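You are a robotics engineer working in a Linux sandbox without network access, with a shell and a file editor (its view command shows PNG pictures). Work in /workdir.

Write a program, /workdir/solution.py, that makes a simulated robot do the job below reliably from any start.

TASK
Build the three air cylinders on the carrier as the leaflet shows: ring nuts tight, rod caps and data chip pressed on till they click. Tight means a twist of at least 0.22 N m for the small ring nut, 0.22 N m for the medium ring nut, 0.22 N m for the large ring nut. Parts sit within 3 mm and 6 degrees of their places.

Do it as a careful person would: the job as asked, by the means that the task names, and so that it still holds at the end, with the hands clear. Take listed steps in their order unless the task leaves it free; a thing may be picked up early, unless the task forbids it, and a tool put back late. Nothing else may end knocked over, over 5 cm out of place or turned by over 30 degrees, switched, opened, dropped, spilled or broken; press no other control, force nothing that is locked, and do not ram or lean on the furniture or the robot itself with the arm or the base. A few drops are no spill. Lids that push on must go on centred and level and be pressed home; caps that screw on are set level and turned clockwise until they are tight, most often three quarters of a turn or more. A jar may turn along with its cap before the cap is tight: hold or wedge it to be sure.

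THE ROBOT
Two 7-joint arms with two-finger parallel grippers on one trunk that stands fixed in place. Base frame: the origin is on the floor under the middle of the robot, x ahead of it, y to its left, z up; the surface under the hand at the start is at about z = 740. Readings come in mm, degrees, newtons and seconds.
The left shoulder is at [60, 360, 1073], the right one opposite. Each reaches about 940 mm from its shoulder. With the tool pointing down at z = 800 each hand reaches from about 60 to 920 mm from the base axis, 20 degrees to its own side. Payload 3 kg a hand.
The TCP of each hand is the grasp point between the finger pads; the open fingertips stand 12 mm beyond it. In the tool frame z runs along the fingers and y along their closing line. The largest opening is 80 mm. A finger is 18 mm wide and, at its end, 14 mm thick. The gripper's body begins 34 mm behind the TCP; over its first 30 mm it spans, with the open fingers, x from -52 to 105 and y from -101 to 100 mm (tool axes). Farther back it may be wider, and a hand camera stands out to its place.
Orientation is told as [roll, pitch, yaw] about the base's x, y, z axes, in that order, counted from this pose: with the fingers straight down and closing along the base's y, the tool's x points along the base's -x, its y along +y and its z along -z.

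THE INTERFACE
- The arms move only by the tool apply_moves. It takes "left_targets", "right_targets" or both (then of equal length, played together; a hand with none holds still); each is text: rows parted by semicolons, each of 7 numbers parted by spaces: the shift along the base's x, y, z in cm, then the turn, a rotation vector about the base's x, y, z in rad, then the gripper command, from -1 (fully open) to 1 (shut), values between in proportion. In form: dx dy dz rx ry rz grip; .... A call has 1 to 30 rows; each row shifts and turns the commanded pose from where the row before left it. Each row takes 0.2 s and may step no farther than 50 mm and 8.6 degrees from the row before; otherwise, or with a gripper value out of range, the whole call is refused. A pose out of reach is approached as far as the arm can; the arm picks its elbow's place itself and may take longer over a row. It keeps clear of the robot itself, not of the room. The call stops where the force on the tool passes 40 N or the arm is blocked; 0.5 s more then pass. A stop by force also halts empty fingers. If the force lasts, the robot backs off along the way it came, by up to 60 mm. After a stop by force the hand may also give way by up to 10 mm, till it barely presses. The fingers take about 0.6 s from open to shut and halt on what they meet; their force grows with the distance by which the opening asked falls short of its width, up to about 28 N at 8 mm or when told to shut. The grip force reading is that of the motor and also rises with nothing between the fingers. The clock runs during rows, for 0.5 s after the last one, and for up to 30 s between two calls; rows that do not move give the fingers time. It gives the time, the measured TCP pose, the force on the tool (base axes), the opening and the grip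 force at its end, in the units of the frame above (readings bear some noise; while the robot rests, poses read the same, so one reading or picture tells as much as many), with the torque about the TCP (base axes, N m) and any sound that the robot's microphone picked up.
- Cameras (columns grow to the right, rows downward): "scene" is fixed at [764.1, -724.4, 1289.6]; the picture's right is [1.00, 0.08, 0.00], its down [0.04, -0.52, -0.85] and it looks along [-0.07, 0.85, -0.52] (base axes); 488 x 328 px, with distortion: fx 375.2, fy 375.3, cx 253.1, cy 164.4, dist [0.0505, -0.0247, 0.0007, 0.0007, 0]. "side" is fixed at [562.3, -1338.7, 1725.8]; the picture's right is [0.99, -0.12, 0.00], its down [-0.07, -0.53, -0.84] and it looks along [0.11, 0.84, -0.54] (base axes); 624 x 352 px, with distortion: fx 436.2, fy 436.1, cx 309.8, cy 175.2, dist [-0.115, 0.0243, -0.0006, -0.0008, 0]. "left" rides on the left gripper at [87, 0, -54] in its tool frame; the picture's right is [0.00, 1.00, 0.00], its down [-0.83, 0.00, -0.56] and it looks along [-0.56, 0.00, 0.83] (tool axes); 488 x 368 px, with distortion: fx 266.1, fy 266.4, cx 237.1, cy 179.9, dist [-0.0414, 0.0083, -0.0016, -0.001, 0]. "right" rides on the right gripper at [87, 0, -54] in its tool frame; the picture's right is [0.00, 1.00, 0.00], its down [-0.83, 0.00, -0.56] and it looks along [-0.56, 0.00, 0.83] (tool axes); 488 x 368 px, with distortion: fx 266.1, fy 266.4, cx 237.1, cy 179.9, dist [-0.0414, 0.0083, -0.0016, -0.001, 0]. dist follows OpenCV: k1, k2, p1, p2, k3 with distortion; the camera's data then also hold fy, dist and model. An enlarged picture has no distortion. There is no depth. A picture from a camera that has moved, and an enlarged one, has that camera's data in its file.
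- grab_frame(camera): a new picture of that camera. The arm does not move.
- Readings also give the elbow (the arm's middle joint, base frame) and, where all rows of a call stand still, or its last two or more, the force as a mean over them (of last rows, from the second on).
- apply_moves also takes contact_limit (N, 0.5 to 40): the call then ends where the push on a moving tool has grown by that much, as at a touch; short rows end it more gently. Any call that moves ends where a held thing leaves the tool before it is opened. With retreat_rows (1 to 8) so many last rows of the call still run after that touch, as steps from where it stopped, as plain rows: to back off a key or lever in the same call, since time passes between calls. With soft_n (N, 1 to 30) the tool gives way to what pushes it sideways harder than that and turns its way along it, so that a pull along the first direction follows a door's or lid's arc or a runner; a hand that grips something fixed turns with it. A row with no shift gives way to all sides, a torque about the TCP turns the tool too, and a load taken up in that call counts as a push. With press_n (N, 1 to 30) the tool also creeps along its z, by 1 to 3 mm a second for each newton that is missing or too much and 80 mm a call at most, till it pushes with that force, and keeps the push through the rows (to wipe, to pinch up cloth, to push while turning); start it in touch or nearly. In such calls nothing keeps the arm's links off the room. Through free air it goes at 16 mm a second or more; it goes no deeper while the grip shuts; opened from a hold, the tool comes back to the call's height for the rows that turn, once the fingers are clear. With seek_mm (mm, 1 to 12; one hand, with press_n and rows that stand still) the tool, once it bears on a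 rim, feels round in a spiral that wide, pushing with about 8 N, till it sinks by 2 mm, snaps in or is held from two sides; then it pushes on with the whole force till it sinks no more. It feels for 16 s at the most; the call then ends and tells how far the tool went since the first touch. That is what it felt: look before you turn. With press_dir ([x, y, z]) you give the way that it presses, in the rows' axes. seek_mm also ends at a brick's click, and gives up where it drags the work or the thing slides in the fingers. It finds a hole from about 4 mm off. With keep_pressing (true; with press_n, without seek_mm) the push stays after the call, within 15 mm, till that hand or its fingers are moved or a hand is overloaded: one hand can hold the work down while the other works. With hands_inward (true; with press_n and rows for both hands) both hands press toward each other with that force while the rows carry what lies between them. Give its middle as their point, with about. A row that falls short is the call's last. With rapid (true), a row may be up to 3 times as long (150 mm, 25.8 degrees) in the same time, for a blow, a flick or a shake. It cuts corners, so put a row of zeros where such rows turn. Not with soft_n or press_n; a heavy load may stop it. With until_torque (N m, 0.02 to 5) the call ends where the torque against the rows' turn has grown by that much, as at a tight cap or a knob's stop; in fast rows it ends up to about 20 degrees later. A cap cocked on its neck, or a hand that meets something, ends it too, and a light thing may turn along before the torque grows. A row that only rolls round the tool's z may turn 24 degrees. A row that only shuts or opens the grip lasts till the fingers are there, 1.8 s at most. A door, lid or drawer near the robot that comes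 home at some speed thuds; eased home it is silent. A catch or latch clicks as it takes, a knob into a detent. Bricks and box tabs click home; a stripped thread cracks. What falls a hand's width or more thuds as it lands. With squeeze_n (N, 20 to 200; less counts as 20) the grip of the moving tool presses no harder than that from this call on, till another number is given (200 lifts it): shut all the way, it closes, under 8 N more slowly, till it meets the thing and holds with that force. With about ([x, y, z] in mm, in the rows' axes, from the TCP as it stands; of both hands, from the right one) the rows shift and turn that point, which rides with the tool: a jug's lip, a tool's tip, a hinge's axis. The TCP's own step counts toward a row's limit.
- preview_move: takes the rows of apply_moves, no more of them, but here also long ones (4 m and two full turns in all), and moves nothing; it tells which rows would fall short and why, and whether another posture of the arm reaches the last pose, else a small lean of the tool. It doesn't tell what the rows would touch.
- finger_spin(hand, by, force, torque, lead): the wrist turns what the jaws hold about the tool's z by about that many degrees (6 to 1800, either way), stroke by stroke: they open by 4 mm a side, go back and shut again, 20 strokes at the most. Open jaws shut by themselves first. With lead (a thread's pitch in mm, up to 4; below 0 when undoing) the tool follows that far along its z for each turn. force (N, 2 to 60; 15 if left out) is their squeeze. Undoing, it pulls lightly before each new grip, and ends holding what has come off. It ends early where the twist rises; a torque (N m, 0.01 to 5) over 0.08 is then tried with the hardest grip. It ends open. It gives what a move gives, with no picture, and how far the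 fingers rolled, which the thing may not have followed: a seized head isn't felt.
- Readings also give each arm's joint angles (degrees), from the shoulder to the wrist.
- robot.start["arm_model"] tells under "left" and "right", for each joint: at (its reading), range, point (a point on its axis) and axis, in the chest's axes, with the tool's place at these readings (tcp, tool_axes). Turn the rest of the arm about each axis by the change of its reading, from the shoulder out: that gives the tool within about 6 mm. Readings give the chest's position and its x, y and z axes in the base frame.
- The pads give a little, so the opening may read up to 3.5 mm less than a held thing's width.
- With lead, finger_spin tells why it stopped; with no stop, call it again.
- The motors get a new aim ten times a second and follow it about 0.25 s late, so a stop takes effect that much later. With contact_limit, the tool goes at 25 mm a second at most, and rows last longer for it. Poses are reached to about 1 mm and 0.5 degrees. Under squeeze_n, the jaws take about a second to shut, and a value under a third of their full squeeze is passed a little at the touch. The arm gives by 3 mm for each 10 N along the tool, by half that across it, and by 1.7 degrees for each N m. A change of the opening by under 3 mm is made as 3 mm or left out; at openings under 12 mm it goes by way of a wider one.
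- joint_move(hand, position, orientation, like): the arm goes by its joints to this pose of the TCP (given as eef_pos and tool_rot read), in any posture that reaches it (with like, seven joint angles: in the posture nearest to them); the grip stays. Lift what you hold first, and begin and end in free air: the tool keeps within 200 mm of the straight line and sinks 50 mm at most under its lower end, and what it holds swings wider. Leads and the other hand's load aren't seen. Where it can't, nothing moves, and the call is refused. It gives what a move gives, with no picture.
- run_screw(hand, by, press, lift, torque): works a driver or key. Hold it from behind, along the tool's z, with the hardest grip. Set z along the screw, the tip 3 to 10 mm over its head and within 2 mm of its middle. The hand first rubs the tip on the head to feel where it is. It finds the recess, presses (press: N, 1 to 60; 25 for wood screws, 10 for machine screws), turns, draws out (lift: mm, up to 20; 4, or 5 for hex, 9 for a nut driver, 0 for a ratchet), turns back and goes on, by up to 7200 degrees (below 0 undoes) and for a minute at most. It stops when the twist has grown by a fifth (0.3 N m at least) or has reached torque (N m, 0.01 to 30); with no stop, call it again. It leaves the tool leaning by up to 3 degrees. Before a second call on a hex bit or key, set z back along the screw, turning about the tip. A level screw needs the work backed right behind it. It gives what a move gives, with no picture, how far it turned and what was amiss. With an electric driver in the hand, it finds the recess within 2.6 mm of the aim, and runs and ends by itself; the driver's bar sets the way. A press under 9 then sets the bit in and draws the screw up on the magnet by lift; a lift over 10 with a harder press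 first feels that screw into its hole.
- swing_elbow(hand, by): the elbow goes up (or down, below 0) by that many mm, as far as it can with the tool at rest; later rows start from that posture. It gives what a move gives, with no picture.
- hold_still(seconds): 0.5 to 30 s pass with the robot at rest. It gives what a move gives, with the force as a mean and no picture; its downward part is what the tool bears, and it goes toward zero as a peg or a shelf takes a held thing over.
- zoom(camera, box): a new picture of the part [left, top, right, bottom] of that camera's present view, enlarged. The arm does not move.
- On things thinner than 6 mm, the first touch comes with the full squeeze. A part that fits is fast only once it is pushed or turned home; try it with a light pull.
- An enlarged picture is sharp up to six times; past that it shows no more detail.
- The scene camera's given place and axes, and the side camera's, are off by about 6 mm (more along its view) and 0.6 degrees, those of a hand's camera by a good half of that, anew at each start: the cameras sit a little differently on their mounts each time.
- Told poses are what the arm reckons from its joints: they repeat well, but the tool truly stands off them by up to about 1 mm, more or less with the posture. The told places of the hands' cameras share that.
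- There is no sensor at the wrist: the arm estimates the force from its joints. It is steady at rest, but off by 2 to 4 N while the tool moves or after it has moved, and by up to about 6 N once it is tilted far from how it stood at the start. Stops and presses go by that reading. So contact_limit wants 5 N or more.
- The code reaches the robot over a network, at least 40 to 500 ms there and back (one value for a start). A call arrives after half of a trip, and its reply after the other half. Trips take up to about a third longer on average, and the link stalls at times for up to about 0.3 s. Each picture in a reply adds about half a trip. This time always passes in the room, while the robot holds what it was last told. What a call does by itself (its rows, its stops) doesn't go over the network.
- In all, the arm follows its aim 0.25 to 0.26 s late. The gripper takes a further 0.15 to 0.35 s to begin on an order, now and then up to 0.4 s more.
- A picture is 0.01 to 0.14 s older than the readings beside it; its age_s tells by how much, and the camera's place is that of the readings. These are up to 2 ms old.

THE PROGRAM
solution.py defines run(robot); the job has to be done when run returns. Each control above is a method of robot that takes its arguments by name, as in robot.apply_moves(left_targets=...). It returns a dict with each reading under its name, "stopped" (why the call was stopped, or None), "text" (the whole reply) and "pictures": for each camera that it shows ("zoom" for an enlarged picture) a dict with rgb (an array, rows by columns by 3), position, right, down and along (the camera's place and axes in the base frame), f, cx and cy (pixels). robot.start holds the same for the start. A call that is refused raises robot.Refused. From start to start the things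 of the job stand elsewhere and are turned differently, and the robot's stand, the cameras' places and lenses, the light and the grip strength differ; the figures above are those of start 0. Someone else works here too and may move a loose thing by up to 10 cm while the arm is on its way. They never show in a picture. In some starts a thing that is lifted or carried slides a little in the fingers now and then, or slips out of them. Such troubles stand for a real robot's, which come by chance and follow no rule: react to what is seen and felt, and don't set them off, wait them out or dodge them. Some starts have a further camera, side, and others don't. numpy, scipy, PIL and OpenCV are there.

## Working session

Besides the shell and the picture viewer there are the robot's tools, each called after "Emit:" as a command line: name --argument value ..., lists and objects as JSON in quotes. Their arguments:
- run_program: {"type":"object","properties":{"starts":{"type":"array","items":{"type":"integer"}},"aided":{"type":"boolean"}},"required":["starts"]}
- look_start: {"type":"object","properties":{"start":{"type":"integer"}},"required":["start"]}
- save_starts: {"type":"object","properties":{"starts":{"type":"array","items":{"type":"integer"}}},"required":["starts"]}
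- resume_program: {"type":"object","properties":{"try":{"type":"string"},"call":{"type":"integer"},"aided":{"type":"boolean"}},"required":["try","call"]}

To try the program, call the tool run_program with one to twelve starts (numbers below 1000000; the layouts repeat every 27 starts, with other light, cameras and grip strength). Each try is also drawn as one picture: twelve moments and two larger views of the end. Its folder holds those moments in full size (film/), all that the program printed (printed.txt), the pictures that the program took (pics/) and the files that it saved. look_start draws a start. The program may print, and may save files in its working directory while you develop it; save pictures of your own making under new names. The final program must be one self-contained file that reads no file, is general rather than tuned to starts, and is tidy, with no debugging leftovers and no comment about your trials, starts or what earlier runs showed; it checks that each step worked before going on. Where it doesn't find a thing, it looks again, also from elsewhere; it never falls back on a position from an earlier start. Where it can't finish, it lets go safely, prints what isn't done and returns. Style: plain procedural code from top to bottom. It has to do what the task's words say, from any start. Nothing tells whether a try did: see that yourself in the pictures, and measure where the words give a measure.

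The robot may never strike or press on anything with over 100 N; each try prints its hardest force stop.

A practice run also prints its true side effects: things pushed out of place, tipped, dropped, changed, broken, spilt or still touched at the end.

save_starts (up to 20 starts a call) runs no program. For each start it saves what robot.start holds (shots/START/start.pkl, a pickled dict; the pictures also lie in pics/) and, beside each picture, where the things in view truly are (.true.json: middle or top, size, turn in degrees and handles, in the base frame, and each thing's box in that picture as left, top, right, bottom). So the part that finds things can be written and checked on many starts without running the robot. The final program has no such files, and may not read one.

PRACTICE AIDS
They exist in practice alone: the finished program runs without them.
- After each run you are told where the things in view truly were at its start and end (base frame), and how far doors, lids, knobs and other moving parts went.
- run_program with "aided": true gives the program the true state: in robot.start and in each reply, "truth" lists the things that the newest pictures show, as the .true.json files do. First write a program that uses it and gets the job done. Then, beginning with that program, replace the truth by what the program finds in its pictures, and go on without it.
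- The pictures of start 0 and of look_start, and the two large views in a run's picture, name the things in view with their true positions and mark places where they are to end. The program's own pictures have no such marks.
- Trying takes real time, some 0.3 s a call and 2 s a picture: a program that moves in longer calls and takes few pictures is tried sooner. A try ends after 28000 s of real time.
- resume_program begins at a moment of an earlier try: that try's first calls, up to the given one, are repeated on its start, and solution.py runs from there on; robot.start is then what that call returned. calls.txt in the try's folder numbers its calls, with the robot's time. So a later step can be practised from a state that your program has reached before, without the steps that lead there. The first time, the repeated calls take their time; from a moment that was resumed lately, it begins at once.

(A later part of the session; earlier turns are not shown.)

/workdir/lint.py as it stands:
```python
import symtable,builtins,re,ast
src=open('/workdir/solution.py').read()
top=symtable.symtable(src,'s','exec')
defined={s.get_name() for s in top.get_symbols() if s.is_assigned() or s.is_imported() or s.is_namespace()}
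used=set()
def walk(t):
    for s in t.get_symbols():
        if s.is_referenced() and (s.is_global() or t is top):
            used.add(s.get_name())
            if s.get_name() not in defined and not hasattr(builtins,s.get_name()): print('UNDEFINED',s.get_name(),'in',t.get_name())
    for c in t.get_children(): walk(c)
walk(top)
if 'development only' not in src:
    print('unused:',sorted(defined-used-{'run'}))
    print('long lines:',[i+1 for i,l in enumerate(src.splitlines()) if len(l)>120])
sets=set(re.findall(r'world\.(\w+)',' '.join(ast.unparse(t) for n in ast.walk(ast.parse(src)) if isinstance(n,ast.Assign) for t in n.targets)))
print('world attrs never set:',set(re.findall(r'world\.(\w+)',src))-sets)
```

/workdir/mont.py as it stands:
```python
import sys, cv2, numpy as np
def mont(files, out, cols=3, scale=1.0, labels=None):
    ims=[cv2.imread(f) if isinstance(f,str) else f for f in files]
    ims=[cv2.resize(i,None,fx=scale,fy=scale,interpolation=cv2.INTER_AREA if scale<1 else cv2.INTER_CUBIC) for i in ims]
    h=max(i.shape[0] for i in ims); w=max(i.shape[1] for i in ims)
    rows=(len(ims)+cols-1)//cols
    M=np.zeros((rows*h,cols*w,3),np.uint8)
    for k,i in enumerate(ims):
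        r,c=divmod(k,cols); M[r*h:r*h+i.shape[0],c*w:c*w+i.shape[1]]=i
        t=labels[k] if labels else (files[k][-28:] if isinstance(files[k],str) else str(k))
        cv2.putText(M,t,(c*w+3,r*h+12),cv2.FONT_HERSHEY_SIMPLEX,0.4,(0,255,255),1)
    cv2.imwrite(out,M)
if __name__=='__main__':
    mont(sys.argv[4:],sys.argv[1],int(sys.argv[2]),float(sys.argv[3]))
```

```bash
cd /workdir && grep -n -A45 'DROP medium piston' runs/040_start7/log.txt | grep -v ident | cut -c1-250; echo; grep -n -A60 'DROP large barrel' runs/040_start12/log.txt | grep -v ident | cut -c1-250 | head -40
```

```text
250:DROP medium piston row 13 of 17 [766.02 161.19 826.37]
251-the medium piston was let fall; looking for it
252-!!! LOST medium piston [766.02 161.19 826.37] [376] t=842.0 [766.3 161.6 914.5   0.5  -0.1] F=[-0.9, 0.7, 0.2] M=[-0.09, -0.16, 0.05] j=[32, 45, -22, 78, 17, 60, 7] w=26.4 gf=0.1  [376] t=842.0 [ 470.5 -500.4 1020.3   -0.2    0.1] F=[0.7, -1.1, -
253-== state lost376 at call 376
254-   T {'name': 'medium piston', 'centre': [817.0, 188.0, 758.0], 'size': [31.0, 31.0, 96.0], 'yaw': -111.0, 'tilt': 105, 'foot_top_z': [730.0, 786.0]}
266-!! LOOKED ROUND [766.02 161.19 826.37]
267-!!! FOUND medium piston [816.08 189.62 759.43] [ 0.9  -0.36 -0.26]
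268-   fit 84 medium piston (held) sup=0.60 pos=[773.06 206.69 771.85] d=[ 0.02 -0.17 -0.02] tilt=[ 51.34 -20.61] yaw=130.5
269-!! LOOKED ROUND [773.04 206.85 771.87]
270-   fit 85 medium piston (held) sup=0.63 pos=[773.16 205.98 771.87] d=[ 0.1  -0.71  0.02] tilt=[ 51.3  -20.51] yaw=130.9
271-!! [400] moved medium piston [817. 188. 758.] -> [816. 192. 758.] {'size': [31.0, 31.0, 96.0], 'yaw': -99.0, 'tilt': 106, 'foot_top_z': [729.0, 788.0]}
272-   fit 86 medium piston (held) sup=0.63 pos=[770.36 200.55 771.46] d=[-0.17  2.29 -0.86] tilt=[54.37 -9.32] yaw=134.5
273-   fit 87 medium piston (held) sup=0.36 pos=[768.94 194.48 782.77] d=[ 0.   -0.49 -0.88] tilt=[54.97 -8.67] yaw=131.9
274-   fit 88 medium piston (held) sup=0.43 pos=[774.03 193.61 780.3 ] d=[ 5.09 -1.37 -3.35] tilt=[55.04 -8.66] yaw=131.1
275-PICKED left medium piston room 3 at 60 [0 0 2] False [-6.87  0.  ] [53.72  1.69 -7.18] [-0.97 -0.04  0.24] [403] t=906.2 [827.2 185.6 773.3  -6.8   0.2] F=[1.3, 0.3, -0.1] M=[0.09, 0.05, -0.13] j=[21, 71, -16, 50, 16, 60, 0] w=10.8 gf=43.0 
276-SPOT left medium piston 96.59766509913503 None left 56
277-stopped: FAIL medium piston there is no room to set the medium piston down
278-== state fail403 at call 403
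279-   fit 89 large piston sup=0.90 pos=[734.18 364.89 739.97] d=[ 0.3  -0.46 -0.  ] tilt=[-0. -0.] yaw=-163.0
280-   fit 90 large piston sup=0.91 pos=[734.07 365.02 739.97] d=[-0.2  -0.26  0.  ] tilt=[0. 0.] yaw=-163.0
281-   fit 91 large piston (held) sup=0.89 pos=[734.05 365.24 754.58] d=[-0.16 -0.03  0.21] tilt=[0.04 0.11] yaw=-163.0
282-PICKED left large piston room 29 at 88.0 [0 0 0] False [-12.04   0.  ] [ 0.22 -0.67 88.32] [-0.    0.01 -1.  ] [413] t=952.3 [734.3 365.4 842.9 -12.    0. ] F=[1.1, -0.5, -1.1] M=[0.27, 0.17, 0.13] j=[18, 41, -21, 97, 19, 46, -24] w=15.6 gf=42.7 
283-   fit 92 large piston (held) sup=0.84 pos=[767.16  69.39 826.49] d=[ 0.02  0.25 -0.09] tilt=[-0.07  0.08] yaw=-150.8
284-LINED large piston [ 0.72  0.7  79.32] [ 0.19 -0.42 88.41] [417] t=962.7 [767.3  69.5 907.7   0.2   0.1] F=[0.2, 0.0, 0.4] M=[0.11, 0.01, 0.09] j=[34, 52, -19, 66, 16, 65, 16] w=15.6 gf=43.2 
285-CENTRED 74 [0. 0.] [-0.08 -0.1  77.12]
286-LOW 1.1 [-0.18 -0.4  22.32] [419] t=968.6 [766.4  68.4 850.7   0.2   0.1] F=[1.1, -0.7, 2.3] M=[0.21, 0.15, 0.27] j=[34, 56, -17, 66, 17, 60, 16] w=15.6 gf=43.3 
287-LETGO left tilt 0 wound 23 bend 60 [421] t=971.6 [766.2  68.7 872.1   0.2   0.1] F=[-0.6, 0.1, 1.3] M=[0.1, -0.03, -0.01] j=[35, 55, -20, 67, 18, 62, 15] w=25.5 gf=0.0 
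288-   fit 93 large piston sup=0.76 pos=[766.48  68.07 762.24] d=[-0.06 -0.32  0.27] tilt=[-0. -0.] yaw=0.2
289-   fit 94 large piston sup=0.76 pos=[767.    68.02 761.97] d=[ 0.46 -0.37  0.  ] tilt=[ 0. -0.] yaw=0.2
290-== state large_piston at call 423
291-   fit 95 small spring sup=0.99 pos=[641.22 428.33 739.97] d=[ 0.14 -0.4  -0.  ] tilt=[-0. -0.] yaw=-134.4
292-   fit 96 small spring sup=0.95 pos=[640.63 428.88 739.97] d=[-0.15  0.14 -0.  ] tilt=[-0. -0.] yaw=-134.4
293-   fit 97 small spring (held) sup=0.98 pos=[641.27 428.62 754.44] d=[ 0.34  0.44 -0.33] tilt=[-0.37 -0.34] yaw=-134.4
294-PICKED left small spring room 27 at 33.0 [0 0 0] False [46.74  0.  ] [ 0.15  0.02 34.06] [ 0.01  0.01 -1.  ] [431] t=985.8 [641.6 428.6 788.5  46.7  -0.1] F=[0.9, -1.0, 2.6] M=[0.2, 0.11, 0.05] j=[24, 38, -29, 116, 32, 34, 19] w=17.6 gf=43.3 
295-   fit 98 small spring (held) sup=0.95 pos=[767.39 243.37 870.75] d=[-0.06 -0.03  0.01] tilt=[-0.72  0.17] yaw=179.0

307:DROP large barrel row 4 of 13 [752.9   38.45 779.69]
308-the large barrel was let fall; looking for it
309-!!! LOST large barrel [752.9   38.45 779.69] [393] t=883.6 [753.6  38.4 836.7 -21.1  -0.3] F=[0.4, -0.6, -1.4] M=[0.12, 0.16, -0.03] j=[19, 57, 9, 66, -9, 58, 8] w=62.3 gf=0.1  [393] t=883.6 [ 471.1 -500.4 1020.1   -0.1    0. ] F=[-0.4, -0.7, 0.8
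310-== state lost393 at call 393
311-   T {'name': 'small barrel', 'centre': [769.0, 212.0, 776.0], 'size': [35.0, 35.0, 62.0], 'yaw': -1.0, 'tilt': 90, 'foot_top_z': [754.0, 797.0]}
312-   T {'name': 'large barrel', 'centre': [732.0, -23.0, 776.0], 'size': [50.0, 50.0, 62.0], 'yaw': -98.0, 'tilt': 15, 'foot_top_z': [740.0, 813.0]}
313-   fit 95 small piston sup=0.88 pos=[642.78  31.57 740.14] d=[-0.58 -0.36  0.  ] tilt=[-0.  0.] yaw=-130.8
314-   fit 96 small ring nut sup=0.97 pos=[ 773.64 -109.03  740.14] d=[-0.31  0.56  0.  ] tilt=[ 0. -0.] yaw=-175.9
315-   fit 97 small ring nut sup=0.61 pos=[ 773.88 -109.2   756.14] d=[ 0.24 -0.17  0.  ] tilt=[0. 0.] yaw=-175.9
322-!! LOOKED ROUND [752.9   38.45 779.69]
323-!!! FOUND large barrel [732.53 -23.21 776.25] [-0.03 -0.25  0.97]
324-   fit 98 large barrel (held) sup=0.82 pos=[733.4  -14.76 746.47] d=[-0.21  0.6   0.2 ] tilt=[ -2.07 -14.74] yaw=-97.7
325-   fit 99 large barrel (held) sup=0.90 pos=[734.18 -15.3  746.3 ] d=[-0.36 -0.38 -0.17] tilt=[ -1.57 -14.16] yaw=-97.5
326-   fit 100 large barrel (held) sup=0.91 pos=[734.62 -14.93 761.21] d=[ 0.04 -0.03  0.01] tilt=[ -1.63 -14.16] yaw=-97.6
327-PICKED right large barrel room 17 at 57.0 [0 0 0] False [82.13  0.  ] [-13.76   0.07  53.27] [ 0.25 -0.   -0.97] [417] t=937.8 [733.  -28.5 814.5  82.1  -0.1] F=[0.5, -0.1, 0.0] M=[-0.01, 0.09, -0.19] j=[26, 55, 0, 72, 0, 53, -56] w=47.6 gf=28.6 
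328-SPOT right large barrel 0 (array([560.61, -15.  , 740.14]), np.float64(74.57304096717611)) left 0
329-   fit 101 large barrel (held) sup=0.93 pos=[561.73 -15.78 754.95] d=[-0.06  0.01 -0.04] tilt=[ 0.19 -0.27] yaw=-105.2
330-LETGO right tilt 0 wound -40 bend 51 [423] t=951.5 [561.5  -16.2  825.1   74.38 -14.3 ] F=[0.1, 0.0, 1.6] M=[-0.1, 0.17, -0.12] j=[40, 36, -4, 104, -8, 52, -32] w=57.6 gf=0.0 
331-SET right large barrel [561.91 -16.1  740.14]
332-   fit 102 large barrel sup=0.85 pos=[561.18 -16.59 740.14] d=[-0.74 -0.49 -0.  ] tilt=[ 0. -0.] yaw=-105.2
333-   fit 103 large barrel sup=0.90 pos=[561.23 -16.6  740.14] d=[ 0.05 -0.01 -0.  ] tilt=[-0. -0.] yaw=-105.0
334-   fit 104 large barrel sup=0.87 pos=[561.48 -17.04 740.14] d=[ 0.35 -0.17 -0.  ] tilt=[-0. -0.] yaw=-105.0
335-   fit 105 large barrel sup=0.92 pos=[561.49 -17.02 740.14] d=[ 0.01  0.02 -0.  ] tilt=[-0. -0.] yaw=-105.1
336-   fit 106 large barrel (held) sup=0.93 pos=[561.43 -16.5  754.93] d=[ 0.11  0.16 -0.11] tilt=[-0.11 -0.28] yaw=-104.9
337-PICKED left large barrel room 30 at 57.0 [0 0 0] False [-19.35   0.  ] [ 0.27  0.16 56.57] [-0. -0. -1.] [432] t=972.4 [561.5 -16.8 811.5 -19.5   0.1] F=[-0.5, -0.1, -2.8] M=[0.12, 0.18, -0.1] j=[22, 36, 16, 109, -16, 36, 28] w=47.3 gf=29.1 
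338-!  [433] stopped in row 5 (left hand): the held thing left the tool; the commanded pose is now the measured one []
339-the large barrel slipped out of the fingers; looking for it
340-!!! LOST large barrel [565.72 -14.6  831.43] [433] t=975.3 [566.1 -14.9 888.  -19.1  -0.2] F=[0.3, 0.7, 0.5] M=[0.0, 0.11, -0.17] j=[20, 28, 18, 109, -12, 45, 25] w=27.4 gf=0.0 stopped in row 5 (left hand): the held thing left the tool; the comma
341-== state lost433 at call 433
342-   T {'name': 'small barrel', 'centre': [769.0, 212.0, 776.0], 'size': [35.0, 35.0, 62.0], 'yaw': -1.0, 'tilt': 90, 'foot_top_z': [754.0, 797.0]}
343-   T {'name': 'large barrel', 'centre': [289.0, -39.0, 44.0], 'size': [50.0, 50.0, 62.0], 'yaw': 170.0, 'tilt': 159, 'foot_top_z': [5.0, 82.0]}
344-!! [435] moved large barrel [289. -39.  44.] -> [292.  18.  24.] {'size': [50.0, 50.0, 62.0], 'yaw': -162.0, 'tilt': 91, 'foot_top_z': [-1.0, 50.0]}
345-   fit 107 small piston sup=0.89 pos=[642.84  31.8  740.14] d=[0.06 0.23 0.  ] tilt=[-0.  0.] yaw=-130.8
346-   fit 108 medium spring sup=0.98 pos=[636.79 -94.2  740.14] d=[-0.46  0.24 -0.  ] tilt=[-0. -0.] yaw=-165.4
```

```bash
cd /workdir && grep -n -A48 'DROP data chip' runs/040_start10/log.txt | cut -c1-170; ls runs/040_start10/pics | grep zoom.png | awk -F_ '$1>60 && $1<150' | tr '\n' ' '; grep -n -A8 'DROP medium spring' runs/040_start12/log.txt | cut -c1-170
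```

```text
7:DROP data chip row 7 of 10 [720.54 203.05 770.96]
8-the data chip was let fall; looking for it
9-!!! LOST data chip [720.54 203.05 770.96] [60] t=92.2 [718.8 203.2 792.6  -0.1   0.2] F=[1.5, 0.2, 0.2] M=[-0.04, 0.15, 0.09] j=[12, 44, 2, 96, -2, 40, 14] w=31.9 gf=0.
10-== state lost60 at call 60
11-   fit 4 small barrel sup=0.85 pos=[783.76 334.23 740.22] d=[-0.04 -0.42  0.  ] tilt=[-0. -0.] yaw=165.3
12-   fit 5 small barrel sup=0.92 pos=[783.82 334.26 740.22] d=[ 0.07  0.03 -0.  ] tilt=[-0. -0.] yaw=165.2
13-   fit 6 large piston sup=0.87 pos=[725.37 336.85 740.22] d=[ 0.06 -0.43 -0.  ] tilt=[-0. -0.] yaw=-171.1
14-   ident [68] data chip at [730. 202. 749.] -> data chip 0.50 [730.33 201.95 748.72] tilt 0
15-   ident [71] data chip at [728. 198. 749.] -> data chip 0.98 [721.83 202.61 762.2 ] tilt 175
16-!! LOOKED ROUND [720.54 203.05 770.96]
17-!!! FOUND data chip [721.83 202.61 762.2 ] [ 0.07 -0.03 -1.  ]
18-   fit 7 data chip (held) sup=0.92 pos=[721.05 202.56 770.61] d=[-0.15 -0.33 -0.06] tilt=[ 4.61 -1.42] yaw=-43.2
19-   fit 8 small barrel sup=0.85 pos=[783.53 334.15 740.22] d=[-0.29 -0.12  0.  ] tilt=[-0. -0.] yaw=165.2
20-   fit 9 small barrel sup=0.92 pos=[783.58 334.16 740.22] d=[ 0.05  0.02 -0.  ] tilt=[-0. -0.] yaw=165.2
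21-   fit 10 large piston sup=0.88 pos=[725.13 336.7  740.22] d=[-0.24 -0.15 -0.  ] tilt=[-0. -0.] yaw=-171.1
22-!! LOOKED ROUND [721.2  202.89 770.67]
23-   fit 11 data chip (held) sup=0.51 pos=[720.68 202.64 771.29] d=[-0.37  0.07  0.68] tilt=[ 4.57 -1.16] yaw=-43.2
24-   fit 12 data chip sup=0.51 pos=[720.58 202.66 771.26] d=[-0.11  0.02 -0.03] tilt=[ 4.57 -1.16] yaw=-43.2
25-   fit 13 data chip (held) sup=0.46 pos=[720.29 202.71 772.91] d=[-0.44 -0.19  1.62] tilt=[ 4.96 -1.11] yaw=-43.2
26-   fit 14 data chip sup=0.38 pos=[720.19 203.01 773.56] d=[-0.1   0.29  0.65] tilt=[ 4.96 -1.11] yaw=-43.2
27-   fit 15 data chip (held) sup=0.96 pos=[719.26 204.37 782.79] d=[ 0.17  0.36 -2.82] tilt=[ 4.57 -0.32] yaw=-43.2
28-PICKED left data chip room 2 at 8 [0 0 2] False [-189.63   27.  ] [-2.05 -0.11  4.41] [ 0.52 -0.    0.85] [84] t=167.4 [ 723.    203.6   785.8  -189.74   26.8 ] F=[-0.
29-SPOT left data chip 90 (array([606.16, 165.  , 740.22]), np.float64(40.35155688367176)) left 99
30-   fit 16 data chip (held) sup=0.96 pos=[610.72 171.14 769.28] d=[-0.16 -0.12 -0.13] tilt=[-42.9  -36.74] yaw=144.8
31-LETGO left tilt 100 wound 59 bend 65 [92] t=190.0 [612.8  172.8  788.3   40.35 -50.  ] F=[3.2, 2.8, -1.1] M=[-0.1, 0.11, -0.2] j=[9, 50, -2, 88, 36, 82, 29] w=27.7 gf=
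32-!!! LOST data chip [610.74 170.66 753.57] [92] t=190.0 [612.8  172.8  788.3   40.35 -50.  ] F=[3.2, 2.8, -1.1] M=[-0.1, 0.11, -0.2] j=[9, 50, -2, 88, 36, 82, 29] w=27.
33-== state lost92 at call 92
34-   fit 17 small piston sup=0.93 pos=[644.77  49.22 740.22] d=[-0.26  0.13  0.  ] tilt=[-0. -0.] yaw=-128.7
35-   fit 18 medium piston sup=0.91 pos=[560.94 304.43 740.22] d=[-0.15 -0.45 -0.  ] tilt=[-0. -0.] yaw=-179.1
36-   ident [100] data chip at [610. 165. 749.] -> data chip 0.88 [608.71 164.25 749.15] tilt 90
37-!! LOOKED ROUND [610.74 170.66 753.57]
38-!!! FOUND data chip [608.71 164.25 749.15] [-0.76 -0.65  0.  ]
39-SET left data chip [615.2  169.74 749.15]
40-   fit 19 data chip sup=1.00 pos=[614.47 169.84 749.15] d=[-0.73  0.1   0.  ] tilt=[-43.68 -37.08] yaw=-139.9
41-   fit 20 data chip sup=1.00 pos=[607.91 176.97 749.15] d=[-0.22 -0.35  0.  ] tilt=[-43.91 -36.8 ] yaw=40.2
42-   fit 21 data chip (held) sup=1.00 pos=[607.91 177.14 764.38] d=[ 0.   -0.03  0.03] tilt=[-43.91 -36.8 ] yaw=-139.9
43-PICKED right data chip room 12 at 8 [0 0 2] False [40.24 27.  ] [-3.87 -0.13 10.71] [ 0.89  0.01 -0.46] [110] t=222.1 [601.5  171.9  772.2   40.31  26.8 ] F=[2.3, 0.9,
44-SPOT right data chip 0 (array([606.16, 180.  , 740.22]), np.float64(184.6749573099271)) left 16
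45-   fit 22 data chip (held) sup=0.83 pos=[603.69 178.73 760.75] d=[0.37 0.09 0.01] tilt=[15.19  0.99] yaw=4.6
46-LETGO right tilt 16 wound -140 bend -3 [117] t=238.6 [598.4  178.8  786.6  184.82 -46.1 ] F=[-0.3, 1.1, -2.7] M=[0.05, 0.08, -0.28] j=[44, 54, 4, 86, -87, 31, -64] w=2
47-!!! LOST data chip [603.08 179.33 745.89] [117] t=238.6 [ 470.9  499.7 1019.6    0.3    0.2] F=[1.3, 0.3, -1.1] M=[0.04, 0.17, 0.05] j=[5, -17, -23, 144, -9, 52, -12] 
48-== state lost117 at call 117
49-   fit 23 small piston sup=0.92 pos=[644.59  49.55 740.22] d=[-0.18  0.33  0.  ] tilt=[-0. -0.] yaw=-128.7
50-   fit 24 medium piston sup=0.90 pos=[560.81 304.63 740.22] d=[-0.13  0.19 -0.  ] tilt=[-0. -0.] yaw=-179.1
51-   ident [127] data chip at [595. 175. 749.] -> data chip 1.00 [595.08 174.71 748.72] tilt 0
52-!! LOOKED ROUND [603.08 179.33 745.89]
53-!!! FOUND data chip [595.08 174.71 748.72] [ 0. -0.  1.]
54-SET right data chip [595.08 174.71 740.22]
55-   fit 25 data chip sup=1.00 pos=[594.48 174.38 740.22] d=[-0.6  -0.33 -0.  ] tilt=[ 0. -0.] yaw=177.5
062_zoom.png 066_zoom.png 069_zoom.png 072_zoom.png 079_zoom.png 080_zoom.png 083_zoom.png 087_zoom.png 091_zoom.png 092_zoom.png 093_zoom.png 099_zoom.png 102_zoom.png 104_zoom.png 111_zoom.png 118_zoom.png 119_zoom.png 122_zoom.png 129_zoom.png 132_zoom.png 134_zoom.png 139_zoom.png 149_zoom.png 482:DROP medium spring row 18 of 21 [766.38 159.74 870.73]
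483-the medium spring was let fall; looking for it
484-!!! LOST medium spring [766.38 159.74 870.73] [620] t=1463.6 [765.8 159.6 905.1  -0.3  -0.1] F=[-0.5, 0.1, 1.2] M=[-0.02, 0.14, 0.03] j=[4, 44, 16, 78, -13, 59, 22] w
485-== state lost620 at call 620
486-   T {'name': 'small barrel', 'centre': [769.0, 212.0, 776.0], 'size': [35.0, 35.0, 62.0], 'yaw': -1.0, 'tilt': 90, 'foot_top_z': [754.0, 797.0]}
487-   T {'name': 'medium spring', 'centre': [764.0, 158.0, 791.0], 'size': [21.0, 21.0, 34.0], 'yaw': -43.0, 'tilt': 0, 'foot_top_z': [774.0, 807.0]}
488-   T {'name': 'large barrel', 'centre': [292.0, 18.0, 24.0], 'size': [50.0, 50.0, 62.0], 'yaw': -162.0, 'tilt': 91, 'foot_top_z': [-1.0, 50.0]}
489-   fit 123 data chip (held) sup=1.00 pos=[781.9  251.18 760.97] d=[-0.14  0.6   0.1 ] tilt=[-56.97   2.42] yaw=97.7
490-   fit 124 small barrel (held) sup=0.71 pos=[769.29 243.55 777.38] d=[-0.23  0.78  0.02] tilt=[  0.05 -57.28] yaw=175.0
```

```bash
cd /workdir && D=runs/040_start10/pics; python3 mont.py /tmp/m.png 4 .8 $D/069_zoom.png $D/072_zoom.png $D/099_zoom.png $D/102_zoom.png $D/104_zoom.png $D/111_zoom.png $D/129_zoom.png $D/132_zoom.png; ls runs/040_start12/pics | grep png | awk -F_ '$1>618 && $1<670' | tr '\n' ' '
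```

```text
620_zoom.png 621_zoom.png 623_left.png 624_zoom.png 625_zoom.png 626_zoom.png 627_zoom.png 628_zoom.png 629_zoom.png 630_zoom.png 631_zoom.png 632_zoom.png 633_zoom.png 634_zoom.png 635_zoom.png 636_zoom.png 638_left.png 639_zoom.png 640_zoom.png 641_zoom.png 642_zoom.png 643_zoom.png 644_zoom.png 646_zoom.png 648_left.png 649_zoom.png 652_zoom.png 655_zoom.png 657_zoom.png 659_zoom.png 665_zoom.png 666_zoom.png 669_zoom.png 
```

View /tmp/m.png

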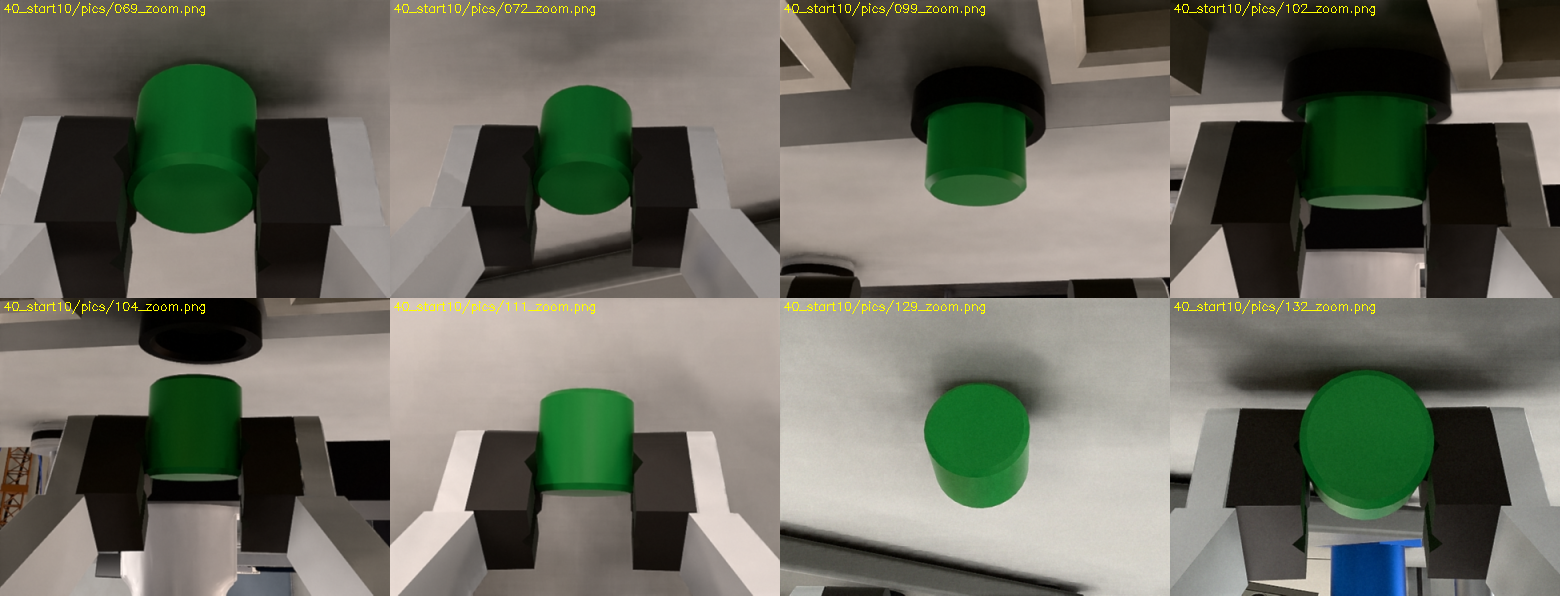

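```bash
cd /workdir && sed -n 56,76p runs/040_start10/log.txt | cut -c1-260; D=runs/040_start10/pics; ls $D | grep png | awk -F_ '$1>140 && $1<190' | tr '\n' ' '; E=runs/040_start12/pics; python3 mont.py /tmp/m.png 4 .8 $D/134_zoom.png $D/139_zoom.png $D/149_zoom.png $(ls $D/*zoom.png | awk -F'[/_]' '$5>149 && $5<175' | head -5)
```

```text
   fit 26 data chip sup=1.00 pos=[594.55 174.31 740.22] d=[ 0.07 -0.07 -0.  ] tilt=[ 0. -0.] yaw=177.5
   fit 27 data chip (held) sup=1.00 pos=[595.36 173.96 754.06] d=[ 1.01 -0.35 -0.76] tilt=[-0.35  0.1 ] yaw=177.5
PICKED left data chip room 30 at 20.5 [0 0 0] False [-16.6   0. ] [ 0.25 -0.18 21.54] [ 0.  0. -1.] [135] t=271.8 [595.6 174.  775.6 -16.3   0.1] F=[0.2, 0.1, -1.2] M=[-0.01, 0.06, -0.17] j=[19, 33, 0, 122, 0, 25, 3] w=16.7 gf=30.2 
   fit 28 data chip (held) sup=1.00 pos=[721.8  201.5  770.16] d=[-0.39  0.02  0.3 ] tilt=[-0.74  0.3 ] yaw=-165.9
LINED data chip [ 1.14 -0.43 23.43] [ 0.64 -0.16 21.24] [138] t=278.1 [722.8 201.6 784.9   0.3   0.1] F=[-0.7, 2.3, 0.3] M=[-0.2, 0.0, 0.17] j=[16, 46, -3, 94, 4, 40, 11] w=16.7 gf=30.3 
CENTRED 18 [0. 0.] [-0.16 -0.13 20.83]
!  [141] stopped in row 4 (left hand): the force on the tool changed by as much as was asked; the commanded pose now li []
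LOW 5.4 [-0.26  0.07 16.43] [141] t=282.1 [721.4 202.1 777.9   0.2   0.1] F=[0.5, 3.3, 1.4] M=[-0.26, 0.12, 0.14] j=[16, 46, -3, 95, 4, 39, 11] w=16.7 gf=29.9 stopped in row 4 (left hand): touch
!  [143] stopped in row 8 (left hand): the force on the tool passed its limit at 40 N (the readings are from after the  []
PRESSED (15, 22) [144] t=288.0 [721.2 203.1 774.8   0.3   0.1] F=[1.7, 1.5, 0.7] M=[-0.15, 0.3, -0.01] j=[17, 47, -4, 94, 4, 39, 12] w=16.7 gf=29.9 stops so far: 1, the hardest at 40 N
LETGO left tilt 1 wound 14 bend 40 [146] t=290.7 [722.3 203.  797.6   0.3   0.3] F=[-0.4, 0.2, -0.2] M=[0.04, -0.04, -0.08] j=[16, 44, -4, 95, 4, 40, 12] w=27.7 gf=0.0 stops so far: 1, the hardest at 40 N
   fit 29 data chip sup=0.00 pos=[721.12 202.13 753.15] d=[0.06 0.27 0.93] tilt=[0. 0.] yaw=0.0
   fit 30 data chip sup=0.00 pos=[720.8  202.03 751.1 ] d=[-0.26  0.16 -1.12] tilt=[-0.  0.] yaw=0.0
   fit 31 data chip sup=0.72 pos=[720.65 202.19 748.32] d=[-0.41  0.33 -3.9 ] tilt=[-0.  0.] yaw=0.0
   fit 32 data chip sup=0.87 pos=[719.06 203.61 752.22] d=[-2.    1.75 -0.  ] tilt=[-0.  0.] yaw=0.0
PRESSED (22, 30, 30) [159] t=315.5 [722.5 201.1 781.    0.1   0.4] F=[-1.6, 3.0, 14.7] M=[-0.13, 0.38, 0.04] j=[16, 46, -2, 94, 2, 39, 12] w=0.0 gf=23.6 stops so far: 1, the hardest at 40 N
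stopped: FAIL data chip the data chip does not click on
== state fail161 at call 161
   fit 33 small barrel sup=0.76 pos=[783.34 334.1  740.22] d=[-0.24 -0.06 -0.  ] tilt=[-0. -0.] yaw=165.2
   fit 34 small barrel sup=0.89 pos=[783.41 334.17 740.22] d=[ 0.07  0.07 -0.  ] tilt=[-0. -0.] yaw=165.8
   fit 35 small barrel sup=0.82 pos=[783.07 334.79 740.22] d=[-0.51  0.2  -0.  ] tilt=[-0.  0.] yaw=165.8
143_scene.png 149_zoom.png 150_zoom.png 152_left.png 153_zoom.png 156_zoom.png 160_zoom.png 162_zoom.png 164_zoom.png 175_zoom.png 177_zoom.png 179_zoom.png 180_zoom.png 
```

View /tmp/m.png

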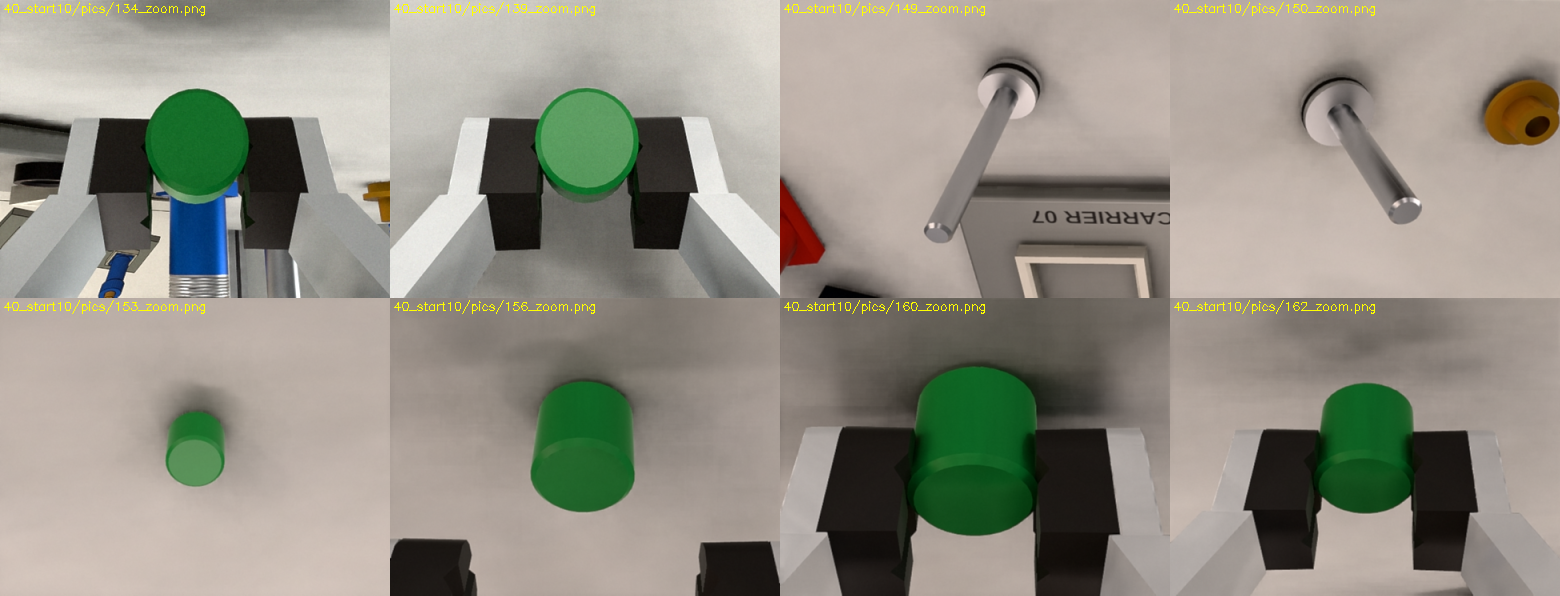

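```bash
cd /workdir && grep -n "spring" runs/036_start29/log.txt | grep -E "fit .* sup|state" | cut -c1-120 | tail -24; F=runs/036_start29/fits; ls $F | wc -l
```

```text
128:   fit 66 small spring sup=1.00 pos=[690.86 492.14 739.85] d=[ 0.64 -0.76 -0.  ] tilt=[-0.  0.] yaw=-132.6
129:   fit 67 small spring sup=0.98 pos=[690.71 492.98 739.85] d=[-0.06  0.48 -0.  ] tilt=[-0. -0.] yaw=-132.6
130:   fit 68 small spring (held) sup=0.98 pos=[690.92 493.78 754.48] d=[ 0.31  0.1  -0.17] tilt=[-0.36 -0.08] yaw=-132.
132:   fit 69 small spring (held) sup=0.98 pos=[764.81 243.09 868.64] d=[ 0.07  0.01 -0.04] tilt=[-0.87  0.23] yaw=-147.
137:   fit 70 small spring sup=0.00 pos=[765.51 242.16 795.18] d=[-0.04 -0.12 -0.67] tilt=[-0. -0.] yaw=0.2
138:   fit 71 small spring sup=0.00 pos=[765.55 242.28 833.17] d=[ 0.    0.   -2.67] tilt=[0. 0.] yaw=0.2
139:== state small_spring at call 242
140:   fit 72 medium spring sup=0.92 pos=[ 621.72 -156.63  739.85] d=[ 0.38 -0.38 -0.  ] tilt=[-0. -0.] yaw=167.4
141:   fit 73 medium spring sup=0.86 pos=[ 621.94 -156.17  739.85] d=[ 0.09  0.3  -0.  ] tilt=[-0.  0.] yaw=167.4
142:   fit 74 medium spring (held) sup=0.91 pos=[ 622.4  -156.29  753.55] d=[ 0.42 -0.26 -0.49] tilt=[-0.3   0.08] yaw=1
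144:   fit 75 medium spring (held) sup=0.82 pos=[766.64 161.38 869.17] d=[ 0.14  0.   -0.08] tilt=[-0.23  0.23] yaw=-152
149:   fit 76 medium spring sup=0.00 pos=[766.65 160.77 794.85] d=[-0.06 -0.02 -1.  ] tilt=[-0. -0.] yaw=0.2
150:   fit 77 medium spring sup=0.07 pos=[766.75 160.96 837.49] d=[0.03 0.18 1.42] tilt=[0. 0.] yaw=0.2
151:== state medium_spring at call 258
152:   fit 78 large spring sup=0.90 pos=[591.81 -69.49 739.85] d=[ 0.34  0.12 -0.  ] tilt=[-0. -0.] yaw=-144.6
153:   fit 79 large spring sup=0.73 pos=[592.06 -69.06 739.84] d=[ 0.   0.1 -0. ] tilt=[-0.  0.] yaw=-144.6
154:   fit 80 large spring (held) sup=0.91 pos=[592.61 -69.5  753.69] d=[ 0.76 -0.54 -0.95] tilt=[-0.39  0.27] yaw=-144.
156:   fit 81 large spring (held) sup=0.91 pos=[766.09  70.34 868.79] d=[ 0.06  0.02 -0.11] tilt=[-0.74 -0.22] yaw=-108.
161:   fit 82 large spring sup=0.00 pos=[765.85  69.27 794.47] d=[-0.08 -0.01 -1.38] tilt=[-0. -0.] yaw=0.2
162:   fit 83 large spring sup=0.00 pos=[765.93  69.29 836.79] d=[0. 0. 0.] tilt=[0. 0.] yaw=0.2
163:== state large_spring at call 275
192
```

```bash
cd /workdir && ls && wc -l src/*.py && cat mk.sh && md5sum bak/solution_v4.py solution.py
```

```text
__pycache__
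bak
bench.py
bench2.py
bench3.py
bench4.py
calt.py
dev.py
dims.py
dims2.py
drops.py
dv.py
fk1.py
g1.py
g50.py
g51.py
geo.py
hov.py
last.sh
lint.py
map1.py
mc1.py
mc2.py
mc3.py
mc4.py
mk.sh
mont.py
mouth0.pkl
mouth1.pkl
mouth2.pkl
off.py
ov1.py
pics
r50.py
r50b.py
r50c.py
r50d.py
r50e.py
r50f.py
reach1.py
rec1.py
rec2.py
rec3.py
rec4.py
rt1.py
runs
seq1.py
shots
showlog.py
solution.py
spins.py
src
start0
sub.py
sv1.py
sv2.py
t1.py
t7.py
t8.py
tmp
tr.py
tri.py
x1.py
x10.py
x11.py
x12.py
x2.py
x3.py
x4.py
x5.py
x6.py
x7.py
x8.py
x9.py
xd.py
xh.py
xlib.py
xr.py
xr2.py
xs.py
yaw1.py
zf.py
  244 src/10_head.py
  386 src/20_vision.py
   97 src/30_motion.py
  241 src/40_plan.py
   70 src/45_calib.py
  257 src/47_survey.py
  285 src/50_handle.py
  228 src/60_build.py
   57 src/90_run.py
 1865 total
#!/bin/bash
cd /workdir; cat src/*.py "$@" > solution.py; python3 -m py_compile solution.py && wc -l solution.py
python3 lint.py
992bc8296e0571f9d0706eee48e84bf2  bak/solution_v4.py
071488f0ac7ddead317f350327ae5333  solution.py
```

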